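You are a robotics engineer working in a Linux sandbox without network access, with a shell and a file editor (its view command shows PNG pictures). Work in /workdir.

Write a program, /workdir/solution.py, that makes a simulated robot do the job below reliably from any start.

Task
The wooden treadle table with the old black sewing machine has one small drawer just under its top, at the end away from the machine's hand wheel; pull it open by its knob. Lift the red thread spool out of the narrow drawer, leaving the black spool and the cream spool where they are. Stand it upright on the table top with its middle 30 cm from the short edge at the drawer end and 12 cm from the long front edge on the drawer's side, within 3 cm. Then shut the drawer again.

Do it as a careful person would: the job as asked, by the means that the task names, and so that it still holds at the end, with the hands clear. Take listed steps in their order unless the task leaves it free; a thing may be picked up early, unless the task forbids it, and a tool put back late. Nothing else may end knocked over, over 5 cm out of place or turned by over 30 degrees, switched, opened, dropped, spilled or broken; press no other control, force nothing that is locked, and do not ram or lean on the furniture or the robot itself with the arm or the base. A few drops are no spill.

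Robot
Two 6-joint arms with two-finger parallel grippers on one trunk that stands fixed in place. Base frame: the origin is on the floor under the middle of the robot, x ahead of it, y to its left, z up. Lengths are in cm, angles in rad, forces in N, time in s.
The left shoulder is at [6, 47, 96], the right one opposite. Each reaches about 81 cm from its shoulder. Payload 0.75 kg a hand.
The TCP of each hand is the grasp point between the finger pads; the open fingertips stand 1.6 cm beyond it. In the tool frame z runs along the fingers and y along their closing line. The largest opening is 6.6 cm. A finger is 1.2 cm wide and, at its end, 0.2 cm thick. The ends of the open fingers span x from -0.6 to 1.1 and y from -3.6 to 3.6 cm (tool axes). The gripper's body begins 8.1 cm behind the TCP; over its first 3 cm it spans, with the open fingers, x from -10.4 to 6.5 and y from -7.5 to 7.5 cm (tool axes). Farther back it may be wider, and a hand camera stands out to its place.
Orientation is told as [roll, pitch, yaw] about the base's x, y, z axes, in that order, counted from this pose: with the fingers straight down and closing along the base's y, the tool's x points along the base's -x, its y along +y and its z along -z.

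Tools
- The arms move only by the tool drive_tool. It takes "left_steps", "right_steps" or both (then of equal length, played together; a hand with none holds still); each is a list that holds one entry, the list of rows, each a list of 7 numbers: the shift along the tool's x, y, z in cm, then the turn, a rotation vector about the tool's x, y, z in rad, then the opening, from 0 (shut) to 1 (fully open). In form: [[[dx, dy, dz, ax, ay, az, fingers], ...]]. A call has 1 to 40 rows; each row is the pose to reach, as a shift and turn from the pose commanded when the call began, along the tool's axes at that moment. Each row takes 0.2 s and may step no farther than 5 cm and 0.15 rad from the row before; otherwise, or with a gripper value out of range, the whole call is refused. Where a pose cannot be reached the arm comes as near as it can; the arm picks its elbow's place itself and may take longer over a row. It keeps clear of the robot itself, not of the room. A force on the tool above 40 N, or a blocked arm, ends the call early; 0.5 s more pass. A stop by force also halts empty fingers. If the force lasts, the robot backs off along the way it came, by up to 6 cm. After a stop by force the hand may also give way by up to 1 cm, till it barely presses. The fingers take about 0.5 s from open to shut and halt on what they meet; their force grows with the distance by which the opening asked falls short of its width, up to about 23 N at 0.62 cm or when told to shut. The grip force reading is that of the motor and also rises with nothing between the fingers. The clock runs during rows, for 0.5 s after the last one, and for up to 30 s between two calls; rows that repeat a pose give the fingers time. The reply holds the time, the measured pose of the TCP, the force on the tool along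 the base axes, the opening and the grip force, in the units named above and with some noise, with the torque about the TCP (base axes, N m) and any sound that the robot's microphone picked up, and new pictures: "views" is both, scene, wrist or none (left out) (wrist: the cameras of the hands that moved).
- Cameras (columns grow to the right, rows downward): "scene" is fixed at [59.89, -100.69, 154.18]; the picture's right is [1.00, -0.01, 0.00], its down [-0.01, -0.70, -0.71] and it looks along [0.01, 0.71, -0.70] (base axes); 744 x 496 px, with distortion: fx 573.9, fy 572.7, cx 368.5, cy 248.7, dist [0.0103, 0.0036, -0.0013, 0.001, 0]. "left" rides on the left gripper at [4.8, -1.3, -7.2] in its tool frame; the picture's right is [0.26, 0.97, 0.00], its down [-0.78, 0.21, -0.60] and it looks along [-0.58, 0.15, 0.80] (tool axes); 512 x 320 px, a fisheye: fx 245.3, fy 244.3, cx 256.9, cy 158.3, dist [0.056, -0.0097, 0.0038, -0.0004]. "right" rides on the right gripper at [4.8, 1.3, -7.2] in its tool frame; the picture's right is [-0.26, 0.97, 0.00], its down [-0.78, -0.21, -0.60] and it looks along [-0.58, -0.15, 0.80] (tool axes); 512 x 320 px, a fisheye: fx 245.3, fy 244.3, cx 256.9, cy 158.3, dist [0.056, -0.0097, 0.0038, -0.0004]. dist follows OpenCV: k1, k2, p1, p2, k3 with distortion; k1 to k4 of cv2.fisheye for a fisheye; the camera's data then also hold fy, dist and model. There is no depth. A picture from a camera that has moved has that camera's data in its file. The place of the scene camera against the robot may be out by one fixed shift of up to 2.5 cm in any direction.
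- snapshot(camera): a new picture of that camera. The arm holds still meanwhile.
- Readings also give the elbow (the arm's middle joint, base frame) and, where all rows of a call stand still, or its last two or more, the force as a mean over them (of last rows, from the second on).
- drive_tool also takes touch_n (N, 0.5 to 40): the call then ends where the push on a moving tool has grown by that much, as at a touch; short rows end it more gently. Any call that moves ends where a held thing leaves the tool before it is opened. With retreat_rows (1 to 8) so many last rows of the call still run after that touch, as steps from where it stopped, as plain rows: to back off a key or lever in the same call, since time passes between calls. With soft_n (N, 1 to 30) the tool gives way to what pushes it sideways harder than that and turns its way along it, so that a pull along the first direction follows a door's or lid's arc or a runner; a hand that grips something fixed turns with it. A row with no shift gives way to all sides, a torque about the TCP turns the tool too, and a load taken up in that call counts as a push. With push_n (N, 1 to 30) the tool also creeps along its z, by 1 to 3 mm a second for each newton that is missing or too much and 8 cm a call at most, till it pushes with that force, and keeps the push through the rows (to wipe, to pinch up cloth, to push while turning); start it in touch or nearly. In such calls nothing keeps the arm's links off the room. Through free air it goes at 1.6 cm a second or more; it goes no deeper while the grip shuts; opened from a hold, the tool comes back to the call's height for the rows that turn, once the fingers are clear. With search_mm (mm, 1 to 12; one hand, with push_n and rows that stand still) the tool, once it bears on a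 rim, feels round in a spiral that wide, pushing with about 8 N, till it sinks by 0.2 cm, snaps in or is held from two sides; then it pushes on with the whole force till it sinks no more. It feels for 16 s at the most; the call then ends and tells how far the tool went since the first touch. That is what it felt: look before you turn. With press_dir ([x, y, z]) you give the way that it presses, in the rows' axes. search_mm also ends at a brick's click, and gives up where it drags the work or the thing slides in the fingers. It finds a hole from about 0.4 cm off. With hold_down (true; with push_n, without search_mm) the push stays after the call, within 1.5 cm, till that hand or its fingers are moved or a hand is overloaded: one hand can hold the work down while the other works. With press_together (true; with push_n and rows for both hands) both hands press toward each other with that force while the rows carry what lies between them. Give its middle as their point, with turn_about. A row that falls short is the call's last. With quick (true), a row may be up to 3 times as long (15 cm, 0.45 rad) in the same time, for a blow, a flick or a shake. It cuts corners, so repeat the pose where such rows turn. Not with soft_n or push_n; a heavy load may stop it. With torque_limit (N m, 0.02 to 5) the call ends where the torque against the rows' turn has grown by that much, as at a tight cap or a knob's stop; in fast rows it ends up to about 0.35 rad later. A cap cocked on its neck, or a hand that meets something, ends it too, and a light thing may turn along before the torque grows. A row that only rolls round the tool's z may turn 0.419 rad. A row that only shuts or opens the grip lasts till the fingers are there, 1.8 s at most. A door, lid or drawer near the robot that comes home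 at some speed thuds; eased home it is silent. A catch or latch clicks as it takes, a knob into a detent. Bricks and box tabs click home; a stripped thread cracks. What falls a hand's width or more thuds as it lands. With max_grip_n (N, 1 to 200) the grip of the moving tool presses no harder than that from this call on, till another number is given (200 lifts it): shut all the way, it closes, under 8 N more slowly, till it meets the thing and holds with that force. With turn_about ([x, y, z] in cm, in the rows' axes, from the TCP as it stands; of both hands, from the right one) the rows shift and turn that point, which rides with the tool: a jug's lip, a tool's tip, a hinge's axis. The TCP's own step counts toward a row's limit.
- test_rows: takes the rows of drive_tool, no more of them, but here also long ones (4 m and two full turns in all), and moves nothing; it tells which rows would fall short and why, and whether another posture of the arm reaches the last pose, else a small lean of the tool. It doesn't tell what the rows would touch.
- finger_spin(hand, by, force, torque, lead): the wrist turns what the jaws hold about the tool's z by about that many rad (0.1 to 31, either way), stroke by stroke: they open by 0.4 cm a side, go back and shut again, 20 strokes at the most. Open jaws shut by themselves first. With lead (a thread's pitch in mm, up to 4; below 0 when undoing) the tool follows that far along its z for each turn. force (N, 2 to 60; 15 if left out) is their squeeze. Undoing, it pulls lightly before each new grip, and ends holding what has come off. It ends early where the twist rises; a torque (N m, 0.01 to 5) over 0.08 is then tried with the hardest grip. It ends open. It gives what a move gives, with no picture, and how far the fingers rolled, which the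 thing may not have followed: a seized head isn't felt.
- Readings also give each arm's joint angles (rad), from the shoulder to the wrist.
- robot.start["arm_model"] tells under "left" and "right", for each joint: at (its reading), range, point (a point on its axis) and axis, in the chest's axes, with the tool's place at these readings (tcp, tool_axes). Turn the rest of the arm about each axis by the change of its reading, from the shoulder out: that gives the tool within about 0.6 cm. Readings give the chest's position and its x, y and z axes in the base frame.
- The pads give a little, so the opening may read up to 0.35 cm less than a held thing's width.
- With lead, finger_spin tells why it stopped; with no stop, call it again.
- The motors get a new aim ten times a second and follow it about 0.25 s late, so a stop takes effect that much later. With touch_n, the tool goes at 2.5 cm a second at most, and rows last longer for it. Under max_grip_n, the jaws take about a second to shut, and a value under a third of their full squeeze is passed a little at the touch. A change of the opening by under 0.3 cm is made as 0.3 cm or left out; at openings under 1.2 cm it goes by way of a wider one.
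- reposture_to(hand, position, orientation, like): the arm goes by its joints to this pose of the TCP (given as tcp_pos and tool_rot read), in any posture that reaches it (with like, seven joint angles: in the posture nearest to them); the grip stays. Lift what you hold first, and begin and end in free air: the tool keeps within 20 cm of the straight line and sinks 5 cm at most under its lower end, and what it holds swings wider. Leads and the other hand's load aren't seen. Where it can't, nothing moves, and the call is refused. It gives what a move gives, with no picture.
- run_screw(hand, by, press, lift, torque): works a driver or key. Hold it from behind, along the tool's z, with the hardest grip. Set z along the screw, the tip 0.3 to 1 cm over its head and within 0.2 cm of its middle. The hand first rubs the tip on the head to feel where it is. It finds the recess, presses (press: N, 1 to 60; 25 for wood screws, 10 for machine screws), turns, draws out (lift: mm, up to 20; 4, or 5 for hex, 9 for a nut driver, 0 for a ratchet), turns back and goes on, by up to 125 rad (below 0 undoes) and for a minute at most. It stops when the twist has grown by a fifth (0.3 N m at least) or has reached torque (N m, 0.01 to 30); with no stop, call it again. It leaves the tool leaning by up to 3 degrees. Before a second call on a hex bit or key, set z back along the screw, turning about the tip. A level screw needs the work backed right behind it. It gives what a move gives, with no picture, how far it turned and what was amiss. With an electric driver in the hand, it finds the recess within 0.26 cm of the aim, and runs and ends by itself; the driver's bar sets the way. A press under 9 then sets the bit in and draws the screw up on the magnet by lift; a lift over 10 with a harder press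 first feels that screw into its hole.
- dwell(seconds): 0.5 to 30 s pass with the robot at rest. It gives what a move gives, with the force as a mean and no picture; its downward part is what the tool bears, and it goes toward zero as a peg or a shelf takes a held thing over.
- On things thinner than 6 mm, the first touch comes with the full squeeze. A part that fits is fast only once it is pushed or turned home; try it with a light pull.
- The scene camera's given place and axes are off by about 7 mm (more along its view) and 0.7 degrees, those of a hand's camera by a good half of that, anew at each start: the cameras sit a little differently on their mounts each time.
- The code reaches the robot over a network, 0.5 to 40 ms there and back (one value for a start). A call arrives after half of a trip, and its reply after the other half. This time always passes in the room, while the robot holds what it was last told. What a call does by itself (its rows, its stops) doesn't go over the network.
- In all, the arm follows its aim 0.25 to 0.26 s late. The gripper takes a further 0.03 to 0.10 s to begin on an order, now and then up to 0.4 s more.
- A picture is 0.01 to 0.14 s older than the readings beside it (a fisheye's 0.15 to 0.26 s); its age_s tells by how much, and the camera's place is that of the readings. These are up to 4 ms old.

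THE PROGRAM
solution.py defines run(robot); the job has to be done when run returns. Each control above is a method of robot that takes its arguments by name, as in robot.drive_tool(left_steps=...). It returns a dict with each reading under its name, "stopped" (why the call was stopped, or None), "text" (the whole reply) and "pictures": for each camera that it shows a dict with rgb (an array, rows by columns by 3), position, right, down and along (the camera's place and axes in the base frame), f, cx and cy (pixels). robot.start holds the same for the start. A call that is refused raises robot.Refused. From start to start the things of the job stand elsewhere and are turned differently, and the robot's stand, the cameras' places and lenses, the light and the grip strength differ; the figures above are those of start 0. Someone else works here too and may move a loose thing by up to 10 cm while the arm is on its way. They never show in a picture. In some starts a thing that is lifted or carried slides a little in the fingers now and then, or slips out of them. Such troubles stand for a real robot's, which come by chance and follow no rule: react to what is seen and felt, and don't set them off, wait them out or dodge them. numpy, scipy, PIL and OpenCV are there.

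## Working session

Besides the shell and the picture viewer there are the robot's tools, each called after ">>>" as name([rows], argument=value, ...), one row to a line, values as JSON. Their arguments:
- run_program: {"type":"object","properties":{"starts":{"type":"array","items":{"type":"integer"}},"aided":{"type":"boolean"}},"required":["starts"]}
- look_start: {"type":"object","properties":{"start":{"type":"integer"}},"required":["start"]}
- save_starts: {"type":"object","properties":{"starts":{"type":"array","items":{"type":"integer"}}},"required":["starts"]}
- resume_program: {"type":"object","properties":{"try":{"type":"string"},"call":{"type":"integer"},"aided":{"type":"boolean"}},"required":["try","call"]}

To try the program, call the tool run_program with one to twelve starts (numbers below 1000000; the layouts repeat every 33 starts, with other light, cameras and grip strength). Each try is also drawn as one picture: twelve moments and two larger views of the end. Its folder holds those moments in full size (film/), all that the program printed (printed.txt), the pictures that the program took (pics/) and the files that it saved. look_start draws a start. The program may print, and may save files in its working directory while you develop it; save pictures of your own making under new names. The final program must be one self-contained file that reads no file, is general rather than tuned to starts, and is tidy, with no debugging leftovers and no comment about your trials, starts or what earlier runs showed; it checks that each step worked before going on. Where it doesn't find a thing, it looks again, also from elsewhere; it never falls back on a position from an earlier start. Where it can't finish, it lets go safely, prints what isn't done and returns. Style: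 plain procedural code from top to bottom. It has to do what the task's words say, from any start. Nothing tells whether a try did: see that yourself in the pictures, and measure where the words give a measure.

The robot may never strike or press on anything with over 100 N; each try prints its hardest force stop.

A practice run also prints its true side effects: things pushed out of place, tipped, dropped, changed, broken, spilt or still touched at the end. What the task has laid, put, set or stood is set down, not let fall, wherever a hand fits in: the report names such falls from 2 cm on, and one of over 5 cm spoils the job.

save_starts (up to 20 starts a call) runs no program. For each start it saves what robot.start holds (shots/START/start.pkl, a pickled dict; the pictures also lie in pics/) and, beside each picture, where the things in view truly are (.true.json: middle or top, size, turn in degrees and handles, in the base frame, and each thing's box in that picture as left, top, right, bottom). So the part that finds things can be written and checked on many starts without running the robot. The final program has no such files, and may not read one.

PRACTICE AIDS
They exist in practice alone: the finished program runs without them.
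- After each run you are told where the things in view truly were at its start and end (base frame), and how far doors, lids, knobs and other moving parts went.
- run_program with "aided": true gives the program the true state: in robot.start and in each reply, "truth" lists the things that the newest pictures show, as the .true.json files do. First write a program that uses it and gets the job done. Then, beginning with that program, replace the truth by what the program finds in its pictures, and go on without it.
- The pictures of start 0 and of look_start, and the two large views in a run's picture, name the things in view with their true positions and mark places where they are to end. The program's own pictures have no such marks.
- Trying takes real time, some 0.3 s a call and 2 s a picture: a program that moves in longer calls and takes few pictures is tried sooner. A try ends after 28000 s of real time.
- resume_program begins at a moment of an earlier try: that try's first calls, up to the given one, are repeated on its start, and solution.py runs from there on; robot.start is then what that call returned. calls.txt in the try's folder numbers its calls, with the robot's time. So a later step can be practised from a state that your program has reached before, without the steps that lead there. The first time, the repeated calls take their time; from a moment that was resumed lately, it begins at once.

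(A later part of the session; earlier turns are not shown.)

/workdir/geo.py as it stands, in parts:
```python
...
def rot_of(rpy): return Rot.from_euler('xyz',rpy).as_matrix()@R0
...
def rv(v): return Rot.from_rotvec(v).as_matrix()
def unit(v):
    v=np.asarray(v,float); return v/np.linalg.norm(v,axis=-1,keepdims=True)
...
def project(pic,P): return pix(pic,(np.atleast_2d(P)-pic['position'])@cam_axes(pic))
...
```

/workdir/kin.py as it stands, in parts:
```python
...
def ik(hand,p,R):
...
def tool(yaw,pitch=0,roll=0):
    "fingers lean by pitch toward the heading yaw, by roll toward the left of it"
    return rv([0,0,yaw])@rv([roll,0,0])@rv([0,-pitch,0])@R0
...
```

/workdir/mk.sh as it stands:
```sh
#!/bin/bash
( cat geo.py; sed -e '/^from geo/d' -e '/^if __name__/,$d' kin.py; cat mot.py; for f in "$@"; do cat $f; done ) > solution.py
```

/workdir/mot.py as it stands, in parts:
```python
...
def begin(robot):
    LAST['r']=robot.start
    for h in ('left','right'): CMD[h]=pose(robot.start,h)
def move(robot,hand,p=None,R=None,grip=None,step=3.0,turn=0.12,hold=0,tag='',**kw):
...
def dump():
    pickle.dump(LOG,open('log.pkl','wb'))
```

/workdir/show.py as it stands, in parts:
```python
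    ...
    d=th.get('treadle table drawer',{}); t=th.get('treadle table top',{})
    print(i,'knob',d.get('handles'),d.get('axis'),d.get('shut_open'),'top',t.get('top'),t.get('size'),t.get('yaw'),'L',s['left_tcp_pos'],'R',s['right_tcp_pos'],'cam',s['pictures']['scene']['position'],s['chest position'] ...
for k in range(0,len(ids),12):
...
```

View /workdir/z.png

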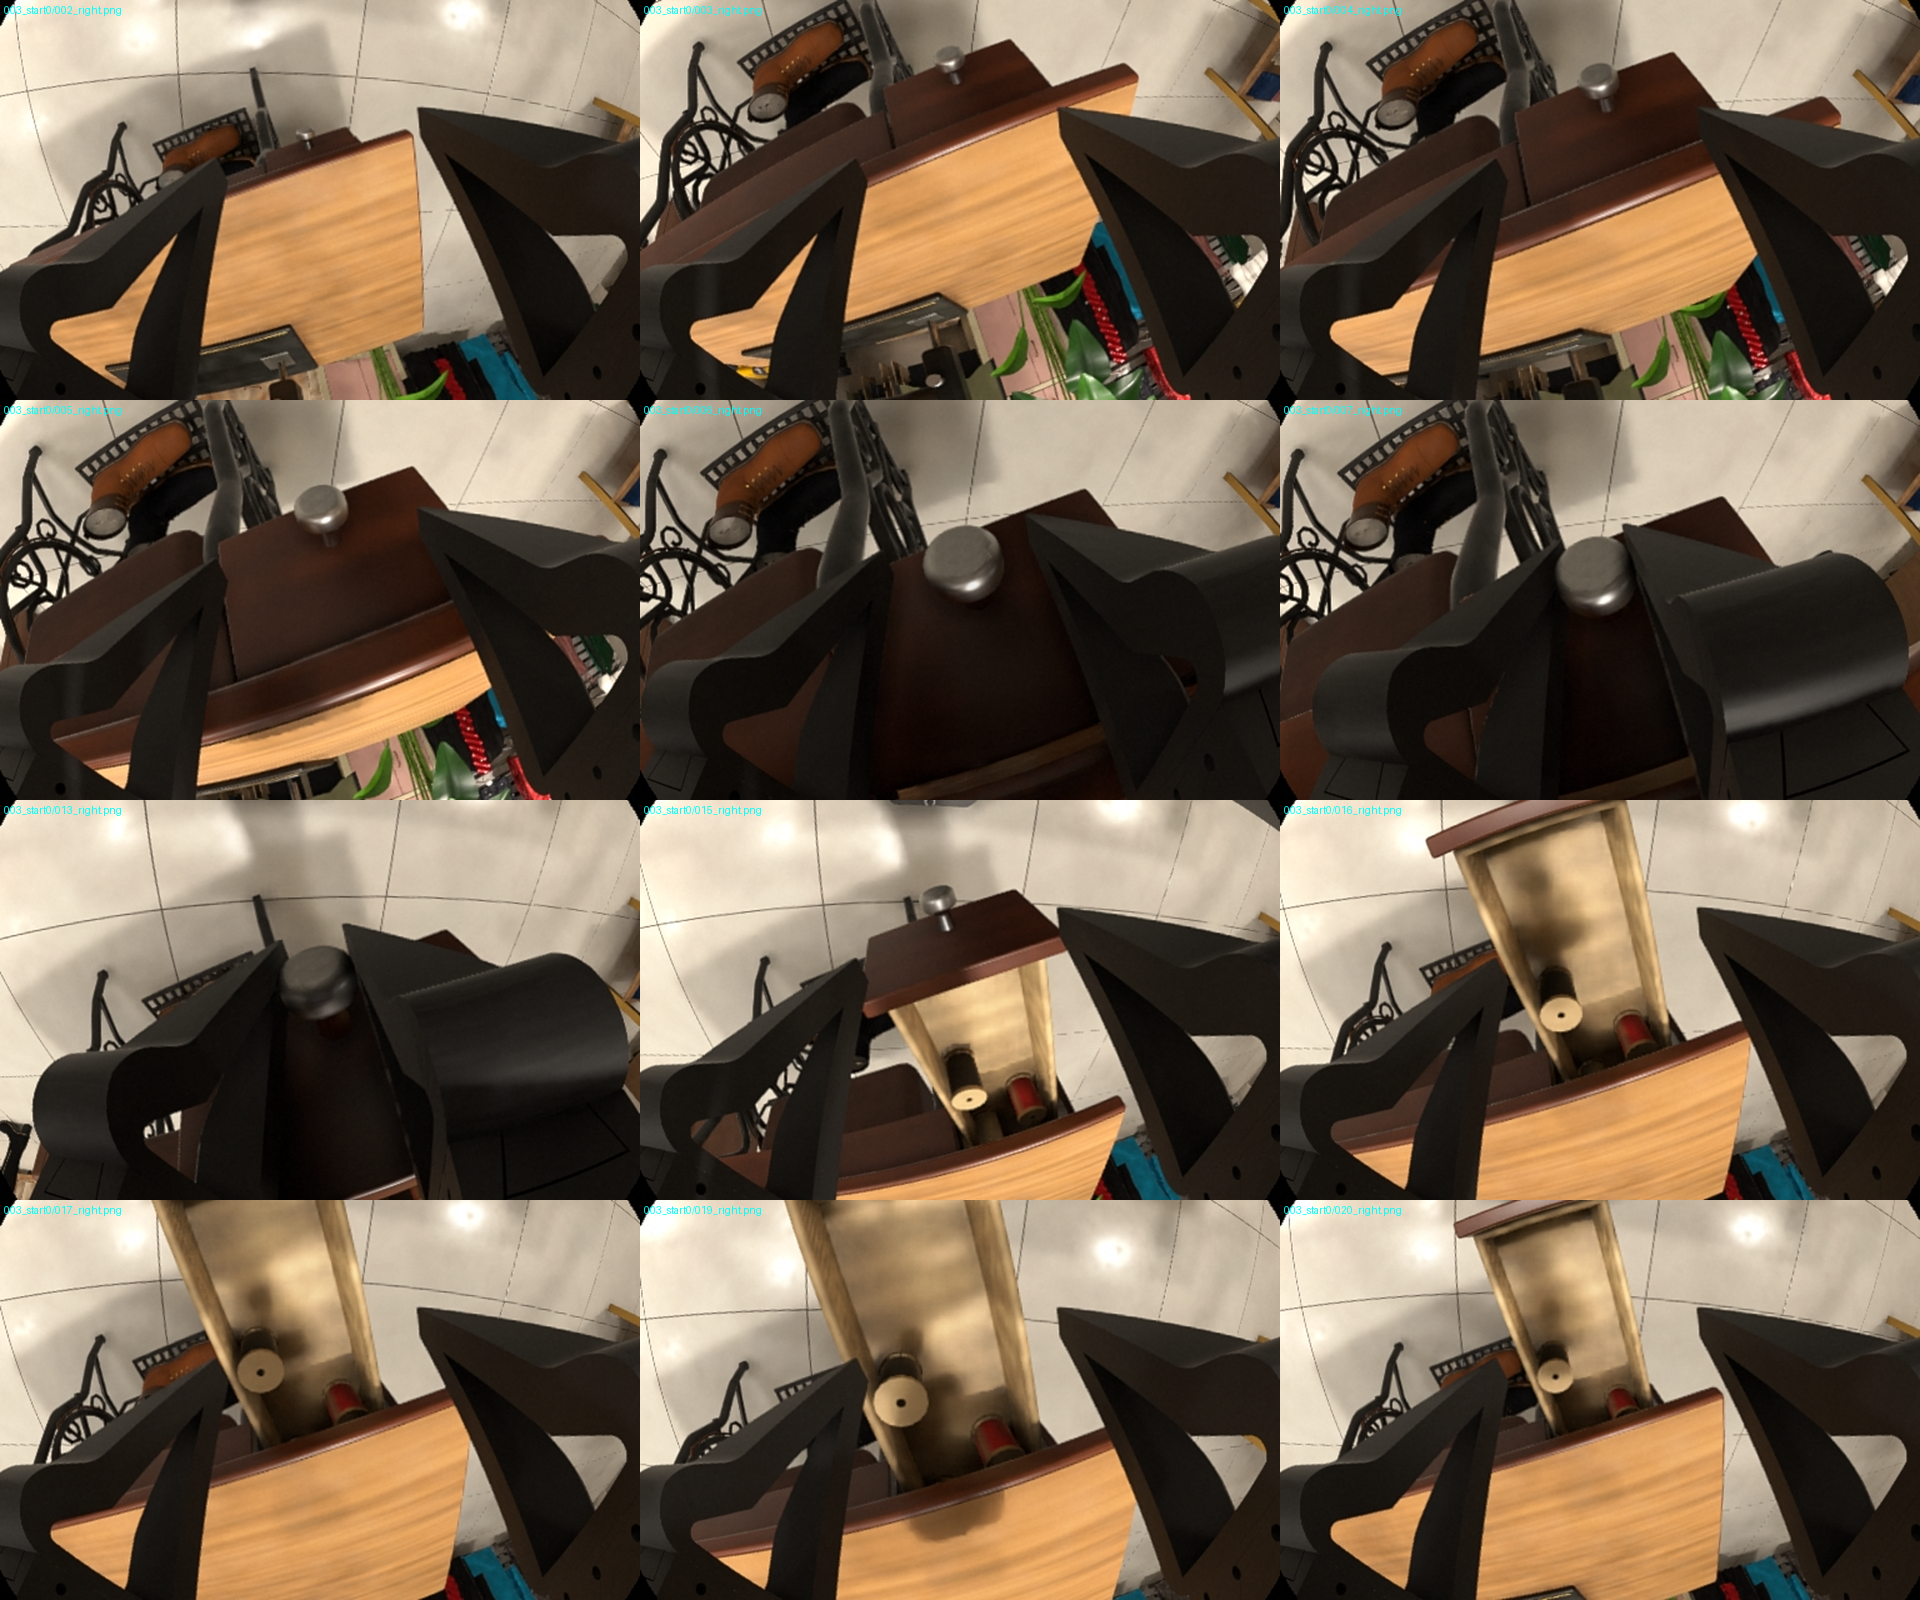

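```bash
cd /workdir; cat > exp2.py <<'E'
def run(robot):
    begin(robot); r_=np.radians
    pic=robot.start['pictures']['scene']
    P=pic['position']+42*pic['along']; print(P,pic['along'],pic['right'])
    z=np.sign(pic['right'][0])*pic['right']; x=unit(pic['along']-z*(pic['along']@z)); y=np.cross(z,x)
    R=np.array([x,y,z]).T
    P=P+4*z
    try:
        move(robot,'left',[45,20,115],tool(0,r_(45)),tag='mid')
        for a in (0,30,60,90,-45,-90):
            move(robot,'left',P,R@rv([0,0,r_(a)]),tag='view%d'%a,views='both' if a==0 else 'scene')
        for g in (0.7,0.45,0.2,0):
            move(robot,'left',P,R,grip=g,hold=3,tag='g%g'%g,views='both')
    finally: dump()
E
./mk.sh exp2.py
```

```text
(no output)
```

>>> run_program(starts=[11], aided=true)

```text
start 11: the program ran to its end; ended at 24 s after 11 calls; force stops 0; side effects: none; picture: runs/004_start11/film.png
truly, at the start (base frame, cm): treadle table drawer middle [60.1, -9.4, 68.4], slid to 0.0 (shut 0.0, open 22.5); treadle table top top [55.9, -36.8, 76.0], turned -115.0 degrees; old sewing machine hand wheel middle [56.9, -61.7, 89.2], turned to -0.0 degrees (shut 0.0, open 360.0)
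truly, at the end (base frame, cm): treadle table drawer middle [60.1, -9.4, 68.4], slid to 0.0 (shut 0.0, open 22.5); treadle table top top [55.9, -36.8, 76.0], turned -115.0 degrees; old sewing machine hand wheel middle [56.9, -61.7, 89.2], turned to -0.0 degrees (shut 0.0, open 360.0)
truly, parts that move: treadle table drawer slides from 0 (shut) to 225 (open) mm: 0 at the start, 0 to 0 on the way, 0 at the end; old sewing machine hand wheel turns from 0 (shut) to 360 (open) degrees: -0 at the start, -0 to -0 on the way, -0 at the end
[ 49.3804  23.616  132.628 ] [-0.2738 -0.517  -0.811 ] [-0.8837  0.468   0.    ]
## mid left t 2.1 cmd [ 45.  20. 115.] err [-0.05 -0.3  -0.78] rot [0.4 1.3 0.1] F [10.2, -13.5, 7.7] w 6.6 0.1 stop None
## view0 left t 4.5 cmd [ 52.92  21.74 132.63] err [-0.42  0.38  0.17] rot [-0.3  0.2 -0.1] F [-11.8, 5.6, -7.0] w 6.6 0.1 stop None
## view30 left t 6.1 cmd [ 52.92  21.74 132.63] err [-0.36  0.41  0.28] rot [-0.6  0.1 -0.1] F [-8.1, 2.5, -4.1] w 6.6 0.1 stop None
## view60 left t 7.6 cmd [ 52.92  21.74 132.63] err [-0.3   0.49  0.29] rot [-0.9  0.3  0. ] F [-7.3, 3.9, -6.9] w 6.6 0.0 stop None
## view90 left t 9.1 cmd [ 52.92  21.74 132.63] err [-0.27  0.52  0.31] rot [-0.7  0.2  0. ] F [-8.3, 2.7, -4.6] w 6.6 0.1 stop None
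## view-45 left t 13.7 cmd [ 52.92  21.74 132.63] err [-0.31  0.44  0.35] rot [-0.4 -0.  -0.1] F [-8.2, 2.7, -5.2] w 6.6 0.1 stop None
## view-90 left t 15.6 cmd [ 52.92  21.74 132.63] err [-0.29  0.43  0.34] rot [-0.4 -0.1 -0.2] F [-3.0, 0.6, 0.2] w 6.6 0.0 stop None
## g0.7 left t 19.5 cmd [ 52.92  21.74 132.63] err [-0.29  0.4   0.33] rot [-0.8  0.1 -0.3] F [-4.4, 0.5, -1.6] w 4.6 0.0 stop None
## g0.45 left t 21.0 cmd [ 52.92  21.74 132.63] err [-0.2   0.54  0.34] rot [-0.4 -0.1  0.4] F [-2.4, 1.4, -0.3] w 3.0 0.0 stop None
## g0.2 left t 22.6 cmd [ 52.92  21.74 132.63] err [-0.26  0.38  0.32] rot [-0.7  0.1 -0.3] F [-3.7, 1.5, -1.3] w 1.3 0.1 stop None
## g0 left t 24.1 cmd [ 52.92  21.74 132.63] err [-0.27  0.35  0.32] rot [-0.8  0.1 -0.4] F [-4.9, 0.7, -0.9] w 0.0 21.6 stop None
```

```bash
cd /workdir; cat > fing.py <<'E'
import pickle,sys
from geo import *
L=pickle.load(open('runs/004_start11/log.pkl','rb'))
tiles=[]
for tag,hand,p,R,r in L:
    if tag not in('view0','view90','view-90','g0.45'): continue
    pic=r['pictures']['scene']; p=np.array(r['left_tcp_pos']); R=rot_of(r['left_tool_rot'])
    ax=1 if '90' not in tag else 0
    S=36
    zz,yy=np.meshgrid(np.arange(-22,5,1/S),np.arange(-12,9,1/S))
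    P=p+zz.reshape(-1,1)*R[:,2]+yy.reshape(-1,1)*R[:,ax]
    uv=project(pic,P).astype('f4').reshape(*zz.shape,2)
    im=cv2.remap(pic['rgb'],uv[...,0],uv[...,1],cv2.INTER_CUBIC)
    im=(255*(im/255.)**0.6).astype('u1')[...,::-1].copy()
    for z in range(-22,5,2):
        cv2.line(im,((z+22)*S,0),((z+22)*S,im.shape[0]),(255,255,0) if z else (0,0,255),1); cv2.putText(im,str(z),((z+22)*S+2,12),0,.4,(0,0,255))
    for y in range(-12,9,2):
        cv2.line(im,(0,(y+12)*S),(im.shape[1],(y+12)*S),(255,255,0) if y else (0,0,255),1); cv2.putText(im,str(y),(2,(y+12)*S-2),0,.4,(0,0,255))
    cv2.putText(im,tag,(50,40),0,1,(0,0,255))
    tiles.append(im)
cv2.imwrite('z.png',np.vstack([np.hstack(tiles[:2]),np.hstack(tiles[2:])]))
E
python3 fing.py
```

```text
(no output)
```

View /workdir/z.png

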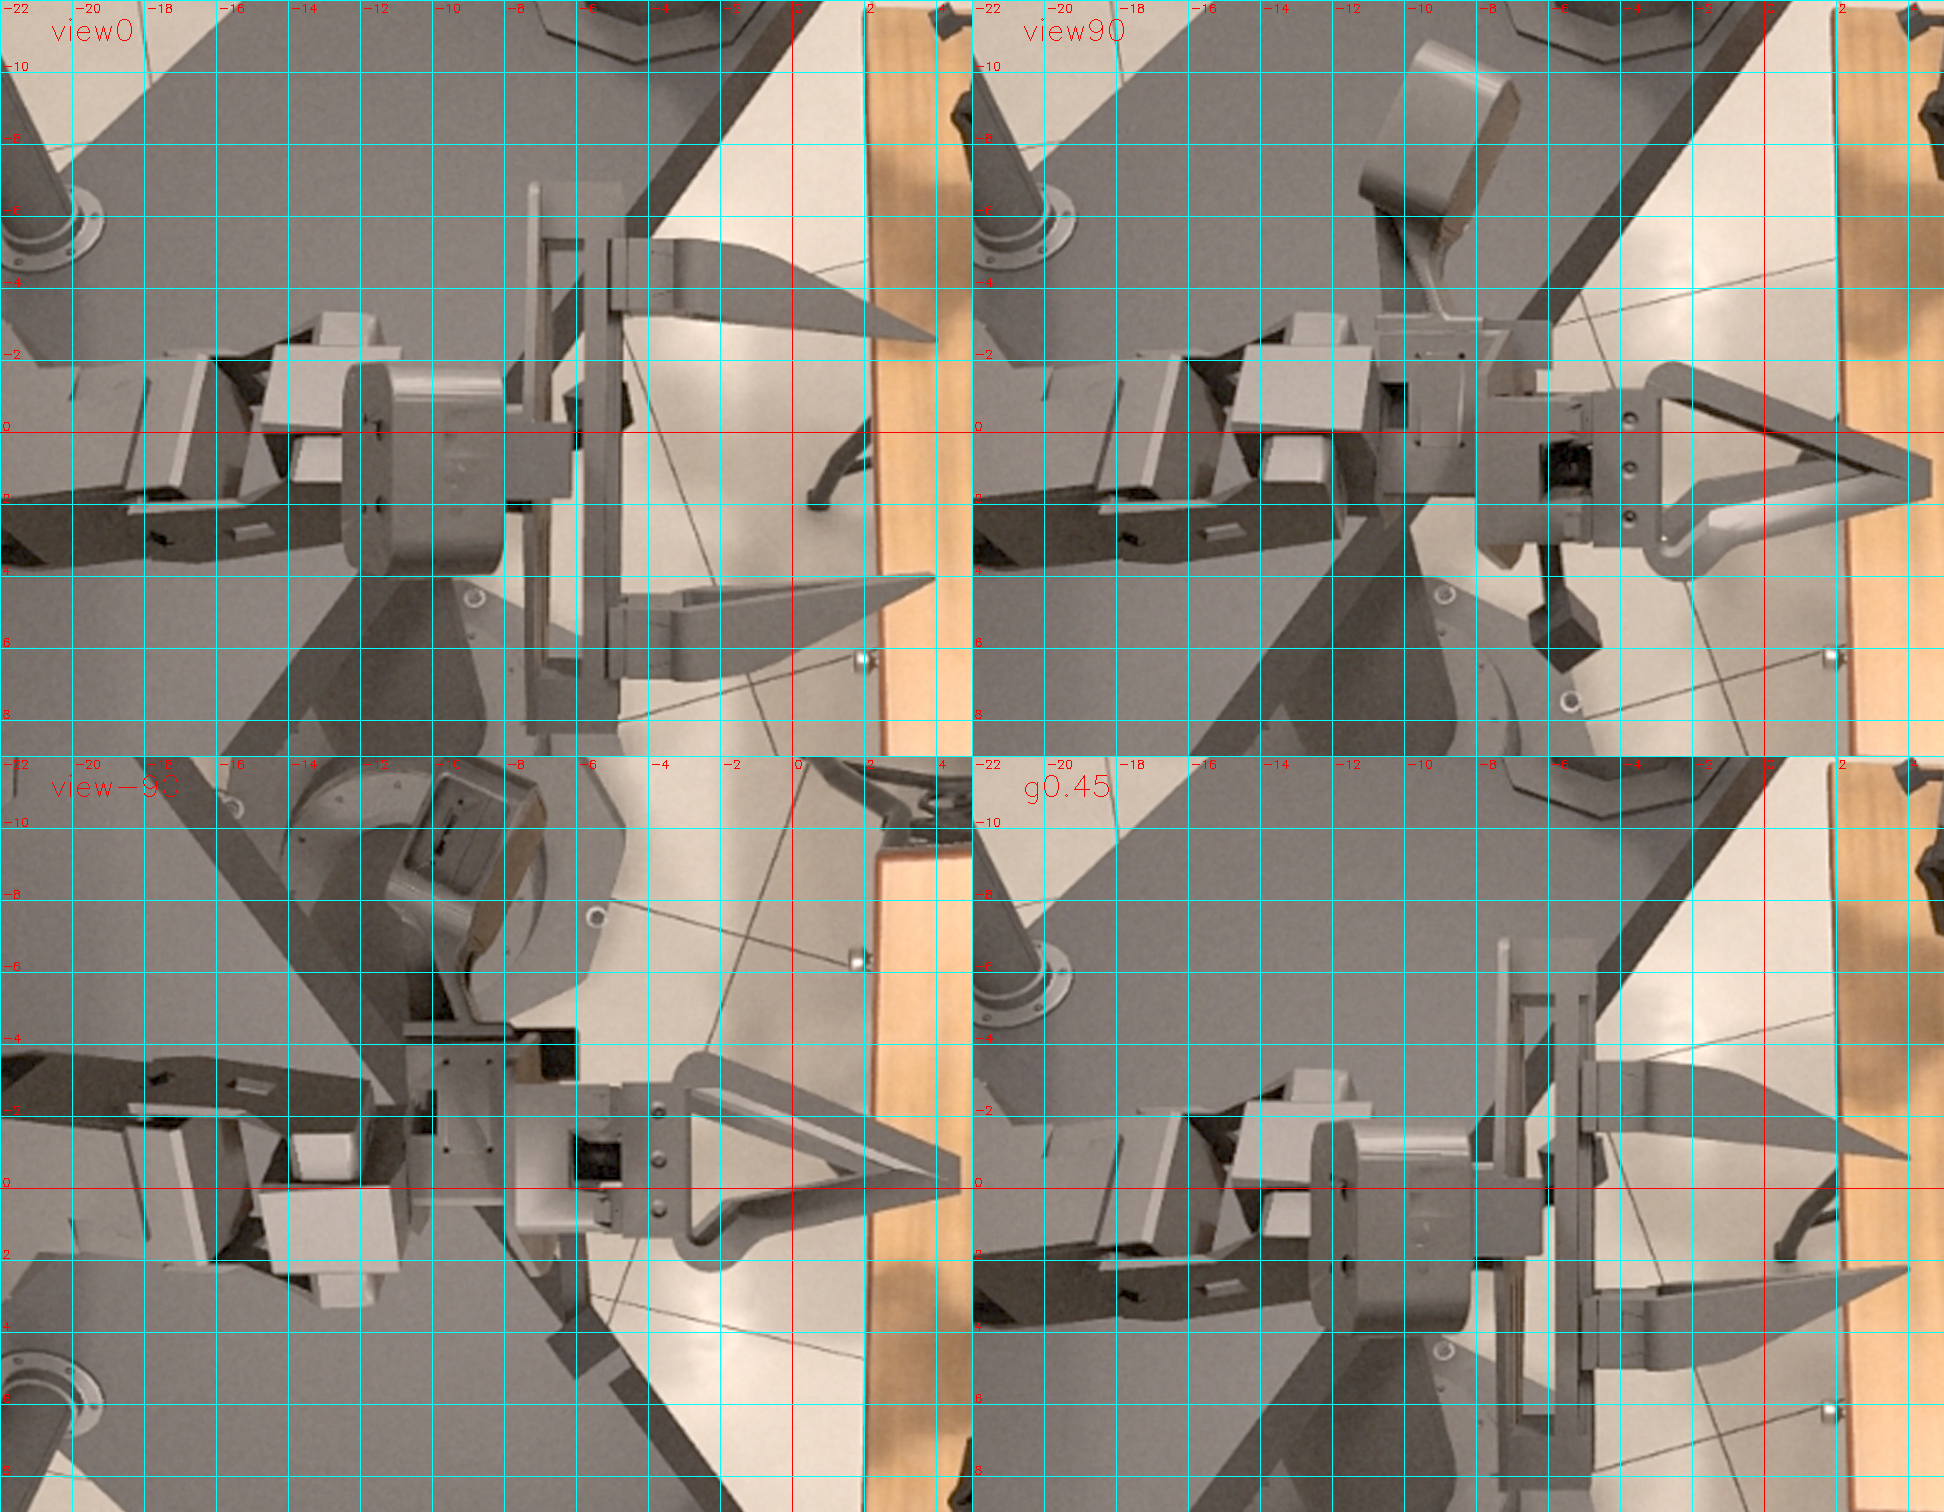

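```bash
cd /workdir; cat > dev.py <<'E'
import pickle,json
from geo import *
def truth_frame(things):
    top=[t for t in things if t['name']=='treadle table top'][0]
    yaw=np.radians(top['yaw']+90); Rt=rv([0,0,yaw])
    return np.array(top['top'])+Rt@[-19,35,0],Rt
def start_frame(i):
    i%=33
    th=[]
    for c in ['scene','left','right']: th+=json.load(open(f'shots/{i}/pics/000_{c}.true.json'))['things']
    return truth_frame(th)
def box_edges(lo,hi):
    E=[]
    for a in range(3):
        b,c=[i for i in range(3) if i!=a]
        for s in (lo[b],hi[b]):
            for t in (lo[c],hi[c]):
                p=np.zeros(3);q=np.zeros(3);p[a]=lo[a];q[a]=hi[a];p[b]=q[b]=s;p[c]=q[c]=t;E.append((p,q))
    return E
def big(pic,S=3,gamma=0.7):
    im=cv2.resize(pic['rgb'][...,::-1],None,fx=S,fy=S,interpolation=cv2.INTER_CUBIC)
    return (255*(im/255.)**gamma).astype('u1')
def draw(im,pic,P,S,col=(0,255,0)):
    for u in project(pic,P):
        if abs(u).max()<3000: cv2.circle(im,(int(round((u[0]+.5)*S-.5)),int(round((u[1]+.5)*S-.5))),1,col,-1)
def seg(p,q,n=40): return np.linspace(p,q,n)
E
cat > t1.py <<'E'
from dev import *
L=pickle.load(open('runs/003_start0/log.pkl','rb'))
O,Rt=start_frame(0)
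tiles=[]
for k in (2,3,13,14):
    tag,hand,p,R,r=L[k]; pic=r['pictures']['right']; im=big(pic,2)
    d=[t for t in r['truth'] if 'drawer' in t['name']][0]['now']
    for a,b in box_edges([0,-70,-2],[38,0,0])+box_edges([-d,-15,-12],[-d+1,-2,-3.2]): draw(im,pic,O+seg(a,b,60)@Rt.T,2)
    draw(im,pic,O+np.array([[-3.05-d,-8.45,-7.6]])@Rt.T,2,(0,0,255))
    tiles.append(im)
cv2.imwrite('z.png',np.vstack([np.hstack(tiles[:2]),np.hstack(tiles[2:])]))
E
python3 t1.py
```

```text
(no output)
```

View /workdir/z.png

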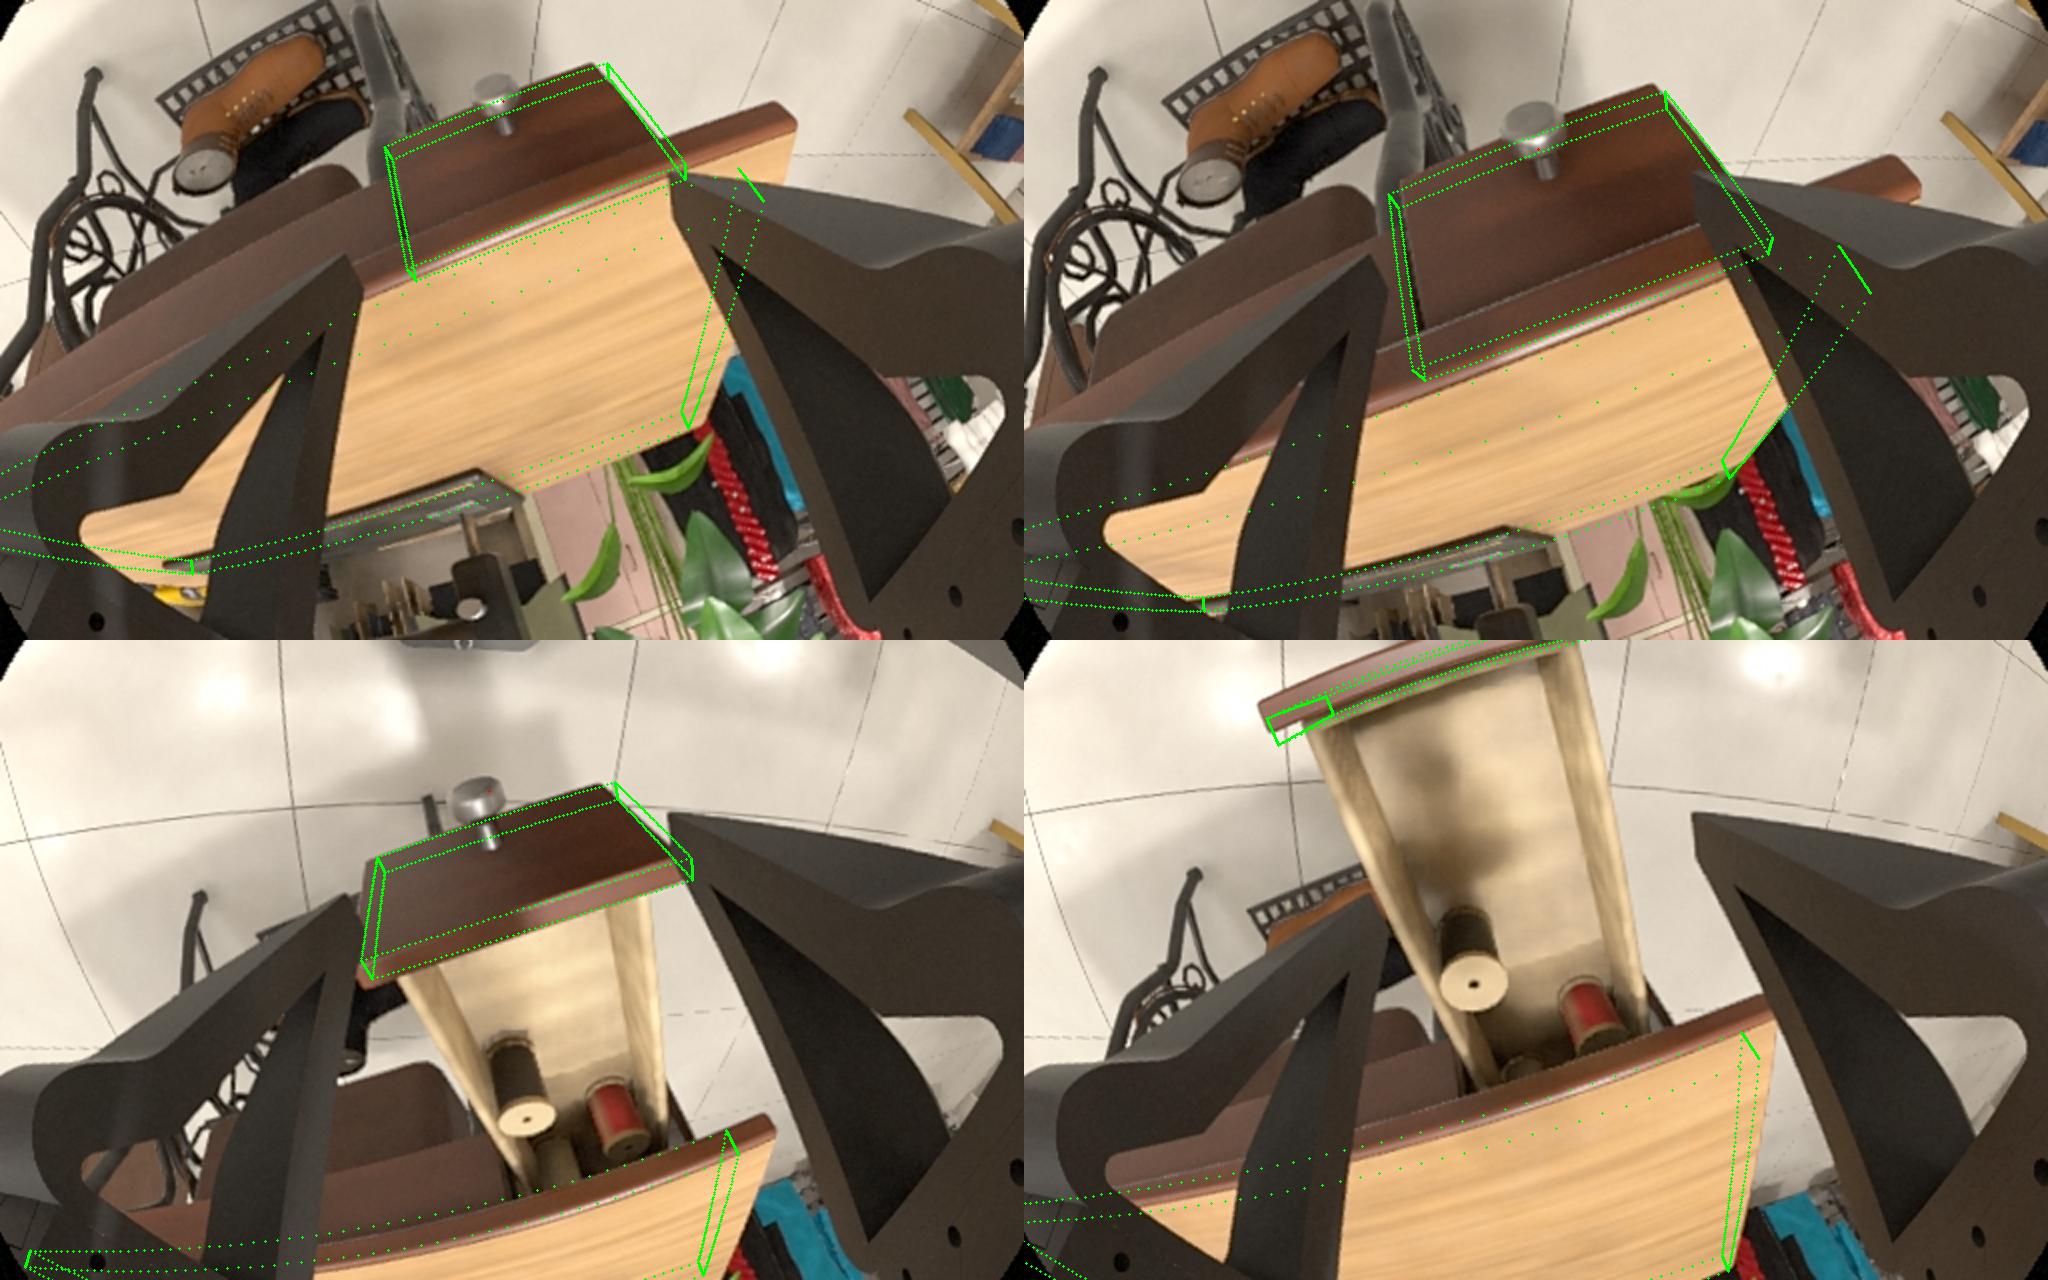

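```bash
cd /workdir; sed -i 's/\[-19,35,0\]/[-22,38,0]/' dev.py; cat > t1.py <<'E'
from dev import *
from scipy.optimize import least_squares
L=pickle.load(open('runs/003_start0/log.pkl','rb'))
O,Rt=start_frame(0)
tiles=[]
for k in (2,3,13,14):
    tag,hand,p,R,r=L[k]; pic=r['pictures']['right']; im=big(pic,2)
    d=[t for t in r['truth'] if 'drawer' in t['name']][0]['now']
    for a,b in box_edges([0,-76,-2],[44,0,0])+box_edges([2.6-d,-18,-12],[-d+4,-5,-3.2])+box_edges([4-d,-16.5,-9.3],[34-d,-6.5,-5]): draw(im,pic,O+seg(a,b,60)@Rt.T,2)
    draw(im,pic,O+np.array([[-0.05-d,-11.45,-7.6]])@Rt.T,2,(0,0,255))
    for t in r['truth']:
        if 'spool' in t['name']:
            a=np.linspace(0,6.28,30)
            for z in t['foot_top_z']: draw(im,pic,np.c_[t['centre'][0]+1.6*np.cos(a),t['centre'][1]+1.6*np.sin(a),z+0*a],2,(255,0,0))
    tiles.append(im)
cv2.imwrite('z.png',np.vstack([np.hstack(tiles[:2]),np.hstack(tiles[2:])]))
E
python3 t1.py
```

```text
(no output)
```

View /workdir/z.png

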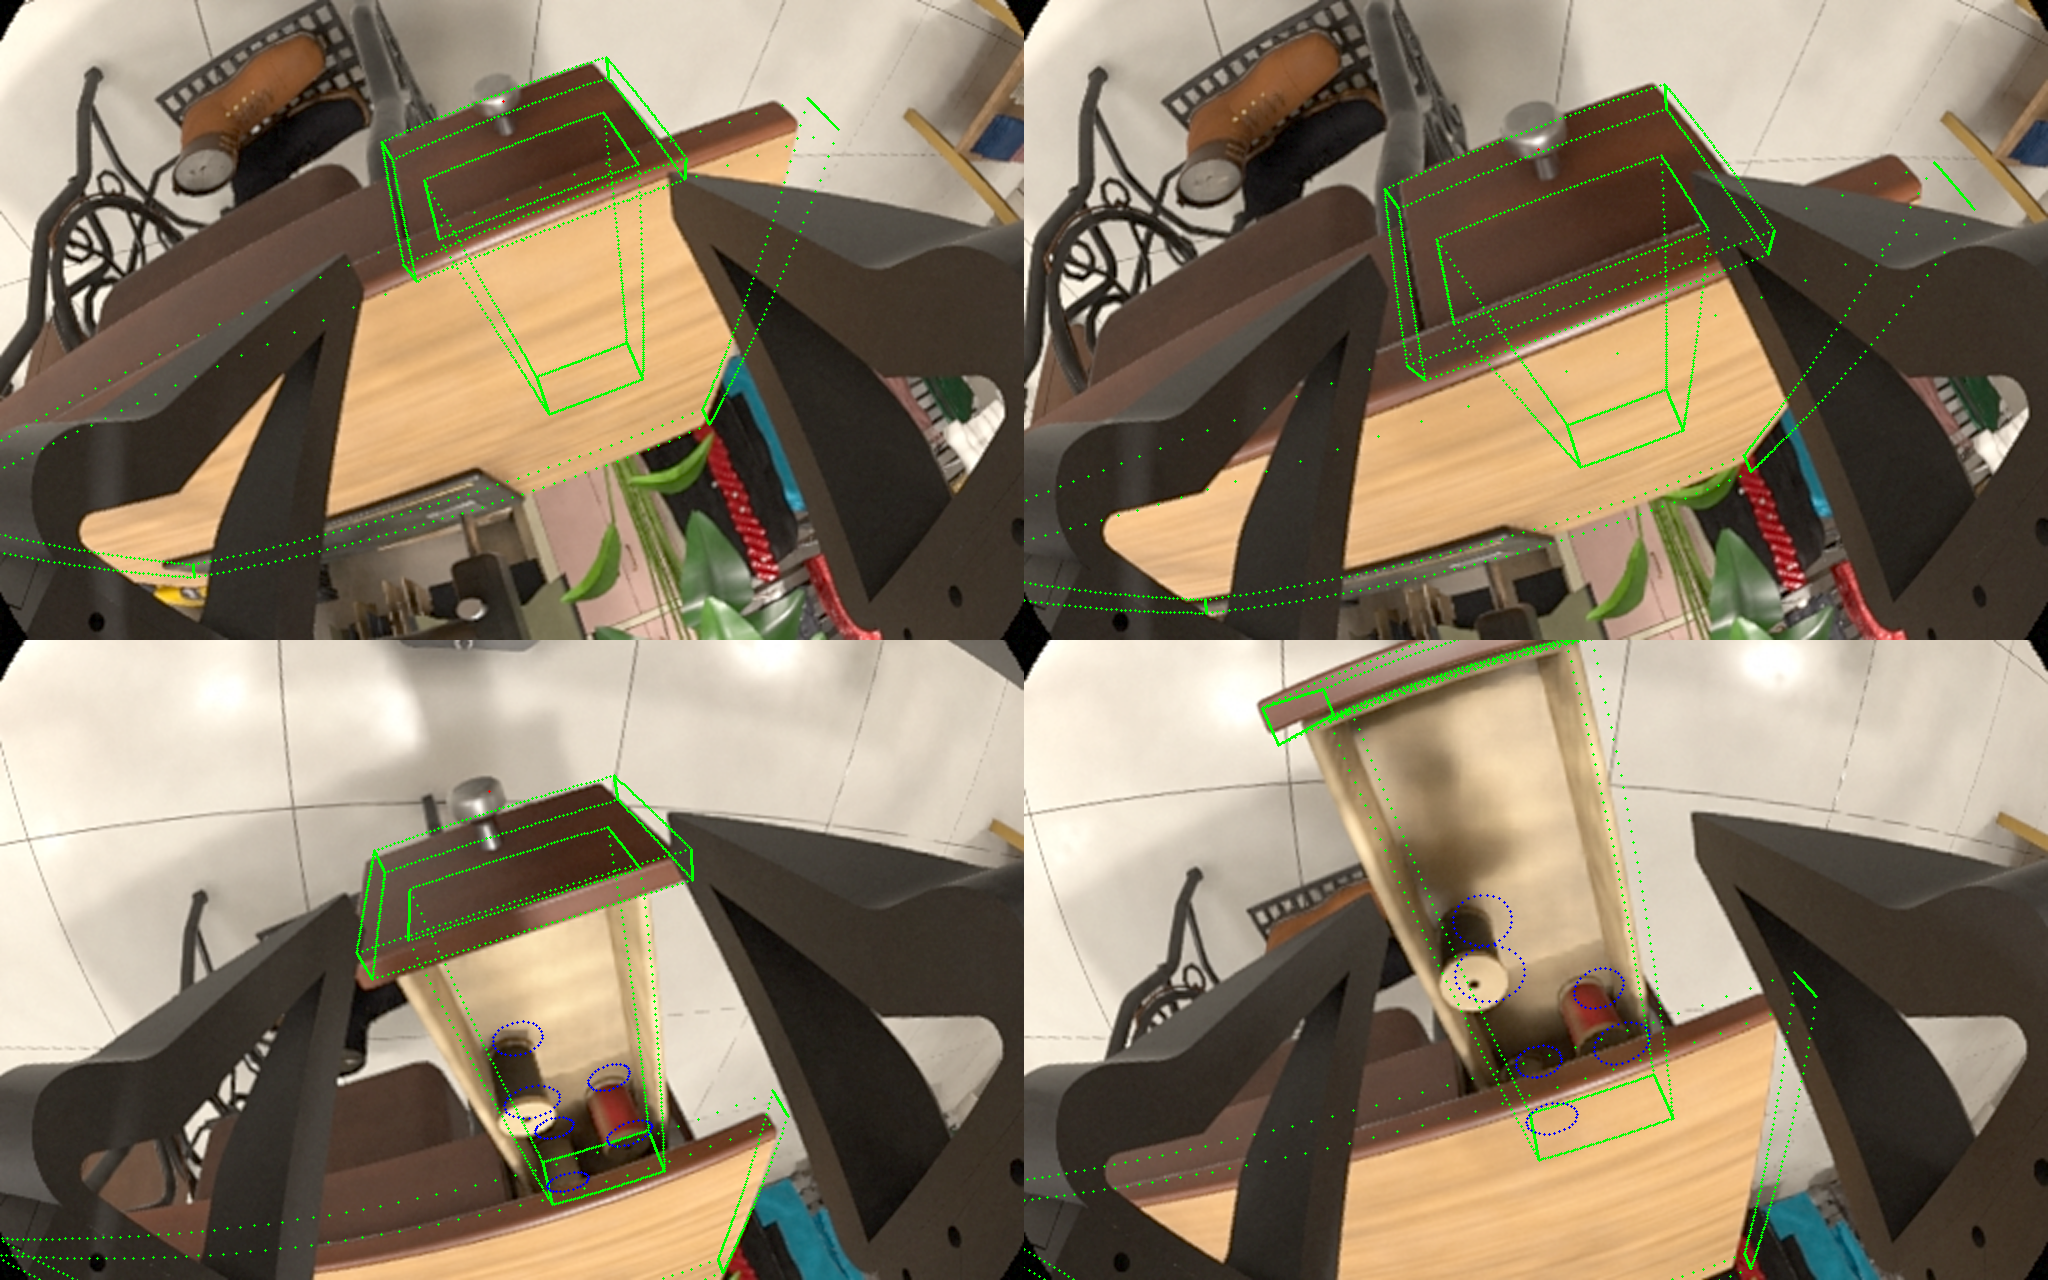

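```bash
cd /workdir; cat > col.py <<'E'
def block(x,y,z,step=1.0):
    ax=[np.linspace(a,b,max(2,int(np.ceil(abs(b-a)/step))+1)) for a,b in (x,y,z)]
    g=np.stack(np.meshgrid(*ax,indexing='ij'),-1)
    m=np.ones(g.shape[:3],bool); m[1:-1,1:-1,1:-1]=False
    return g[m]
FZ=np.array([-7.2,-5.5,-4.5,-3.5,-2.4,1.6])
FIN=np.array([[-2.2,2.2,0.8,2.85],[-2.75,2.65,0.65,2.85],[-2.75,2.6,0.55,2.8],[-2.35,1.85,0.45,2.6],[-1.95,1.6,0.35,2.15],[-0.35,0.8,0.0,0.2]])
def finger():
    P=[]
    for z in np.arange(1.6,-7.3,-0.4):
        a,b,c,d=[np.interp(z,FZ,FIN[:,i]) for i in range(4)]
        P+=[(x,y,z) for x in np.linspace(a,b,5) for y in (c,d)]+[(x,(c+d)/2,z) for x in (a,b)]
    return np.array(P)
FINGER=finger()
def body(hand):
    s=1 if hand=='right' else -1
    return np.vstack([block((-2.1,2.1),(-7.6,7.6),(-9.9,-7.2)),block((-4.4,1),(-2.3,2.3),(-13,-8.3),1.5),block((-10.6,-4.5),(-2.3,2.3),(-13.5,-9.2),1.5),
      block((3.7,6.5),(s*1.5-1.4,s*1.5+1.4),(-9.3,-6.4)),block((-2.8,2.8),(-2.8,2.8),(-22,-10),2.0)])
BODY={h:body(h) for h in ('left','right')}
def hand_points(hand,w):
    a=FINGER+[0,w/2,0]
    return np.vstack([a,a*[1,-1,1],BODY[hand]])
def box_gap(P,lo,hi):
    q=np.maximum(np.asarray(lo)-P,P-np.asarray(hi))
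    return np.linalg.norm(np.maximum(q,0),axis=-1)+np.minimum(q.max(-1),0)
PLATFORM=([-25,-60.5,78],[18.5,60.5,83.6])
E
sed -i 's/cat mot.py;/cat col.py mot.py;/' mk.sh
cat > t2.py <<'E'
from kin import *
from dev import *
exec(open('col.py').read())
r_=np.radians
KN=np.array([0,-11.45,-7.6])
for i in (0,6,2,4,11,18,20):
    O,Rt=start_frame(i); yaw=np.arctan2(Rt[1,0],Rt[0,0])
    for hand in ('left','right'):
        HP=hand_points(hand,4.5); res=[]
        for p0 in (25,30,35,40,45):
          for p1 in range(-5,p0+1,5):
            for roll in range(-30,31,5):
                gt=9;gp=9;D=0;s6=9;Q=[]
                for d in (0,4,8,12,16,20,23.5):
                    R=tool(yaw,r_(np.interp(d,[4,20],[p0,p1])),r_(roll)); p=O+Rt@(KN-[d,0,0])
                    P=p+HP@R.T; k=ik(hand,p,R); Q.append(k['q'])
                    T=(P-O)@Rt
                    gt=min(gt,box_gap(T,[0,-76,-2],[44,0,0]).min(),box_gap(T,[2.7-d,-18,-12],[4-d,-5,-3]).min()); gp=min(gp,box_gap(P,*PLATFORM).min()); D=max(D,k['D']); s6=min(s6,k['q'][5])
                Q=np.array(Q); lim=np.abs(Q[:,[4,6]]).max(); jump=np.abs(np.diff(Q[:,4])).max()
                sc=min((gt-0.3)/0.8,(gp-0.5)/2,(60-D)/2.5,(s6-0.1)/0.25,(2.9-lim)/0.5)-0.005*(p0-p1)
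                res.append((round(sc,2),p0,p1,roll,round(gt,1),round(gp,1),round(D,1),round(s6,2),round(lim,2),round(jump,2)))
        res.sort(reverse=True); print(i,hand,[tuple(map(float,x)) for x in res[:2]])
E
python3 t2.py
```

```text
0 left [(-0.36, 35.0, 5.0, 5.0, 0.3, 0.1, 60.3, 1.29, 1.65, 0.14), (-0.38, 40.0, 5.0, 5.0, 0.4, 0.1, 60.2, 1.3, 1.7, 0.16)]
0 right [(-0.24, 40.0, 5.0, 10.0, 0.4, 0.4, 51.5, 0.24, 2.21, 0.6), (-0.25, 35.0, 5.0, 10.0, 0.2, 0.4, 52.3, 0.25, 1.75, 0.42)]
6 left [(-0.08, 40.0, 5.0, 15.0, 0.4, 0.7, 58.5, 1.29, 1.66, 0.17), (-0.1, 45.0, 5.0, 20.0, 0.4, 1.0, 59.7, 1.41, 1.6, 0.19)]
6 right [(-0.24, 40.0, 5.0, 10.0, 0.4, 0.4, 55.6, 0.35, 1.78, 0.38), (-0.25, 35.0, 5.0, 10.0, 0.2, 0.4, 56.3, 0.37, 1.42, 0.27)]
2 left [(0.77, 45.0, 25.0, 10.0, 1.0, 2.2, 49.2, 0.34, 2.2, 0.25), (0.77, 45.0, 15.0, 10.0, 1.0, 5.4, 49.2, 0.34, 2.2, 0.35)]
2 right [(-2.28, 25.0, 20.0, 30.0, -0.6, 0.5, 65.6, 0.86, 2.04, 0.03), (-2.31, 25.0, 15.0, 30.0, -0.6, 1.8, 65.6, 0.86, 1.95, 0.03)]
4 left [(0.14, 40.0, 10.0, -5.0, 0.8, 1.1, 49.0, 0.17, 2.38, 0.59), (0.12, 45.0, 10.0, -5.0, 0.8, 1.1, 48.3, 0.17, 2.67, 0.83)]
4 right [(-0.31, 35.0, 5.0, 15.0, 0.2, 0.7, 60.4, 0.95, 1.91, 0.15), (-0.32, 40.0, 5.0, 20.0, 0.4, 0.2, 59.6, 0.76, 2.13, 0.2)]
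11 left [(0.15, 40.0, 10.0, -5.0, 0.8, 1.1, 54.6, 0.31, 1.71, 0.34), (0.14, 40.0, 10.0, -10.0, 0.6, 1.1, 54.0, 0.21, 1.9, 0.49)]
11 right [(0.01, 35.0, 10.0, 0.0, 0.5, 0.8, 58.5, 1.12, 1.82, 0.12), (-0.02, 40.0, 10.0, 0.0, 0.8, 0.8, 58.5, 1.14, 1.88, 0.14)]
18 left [(0.01, 35.0, 10.0, 0.0, 0.5, 0.8, 45.4, 0.14, 2.31, 0.47), (-0.01, 45.0, 20.0, -30.0, 0.6, 1.6, 42.3, 0.54, 2.84, 0.14)]
18 right [(-1.1, 30.0, 5.0, 30.0, -0.3, -1.3, 62.4, 0.9, 2.01, 0.12), (-1.13, 30.0, 0.0, 30.0, -0.3, 0.0, 62.4, 0.88, 2.01, 0.15)]
20 left [(-12.18, 45.0, 45.0, -30.0, 0.6, 0.3, 90.4, 0.52, 1.52, 0.05), (-12.2, 45.0, 40.0, -30.0, 0.6, 1.8, 90.4, 0.52, 1.35, 0.04)]
20 right [(0.66, 45.0, 30.0, -15.0, 0.9, 3.8, 40.8, 0.59, 2.43, 0.13), (0.64, 45.0, 25.0, -15.0, 0.9, 5.5, 40.8, 0.54, 2.39, 0.17)]
```

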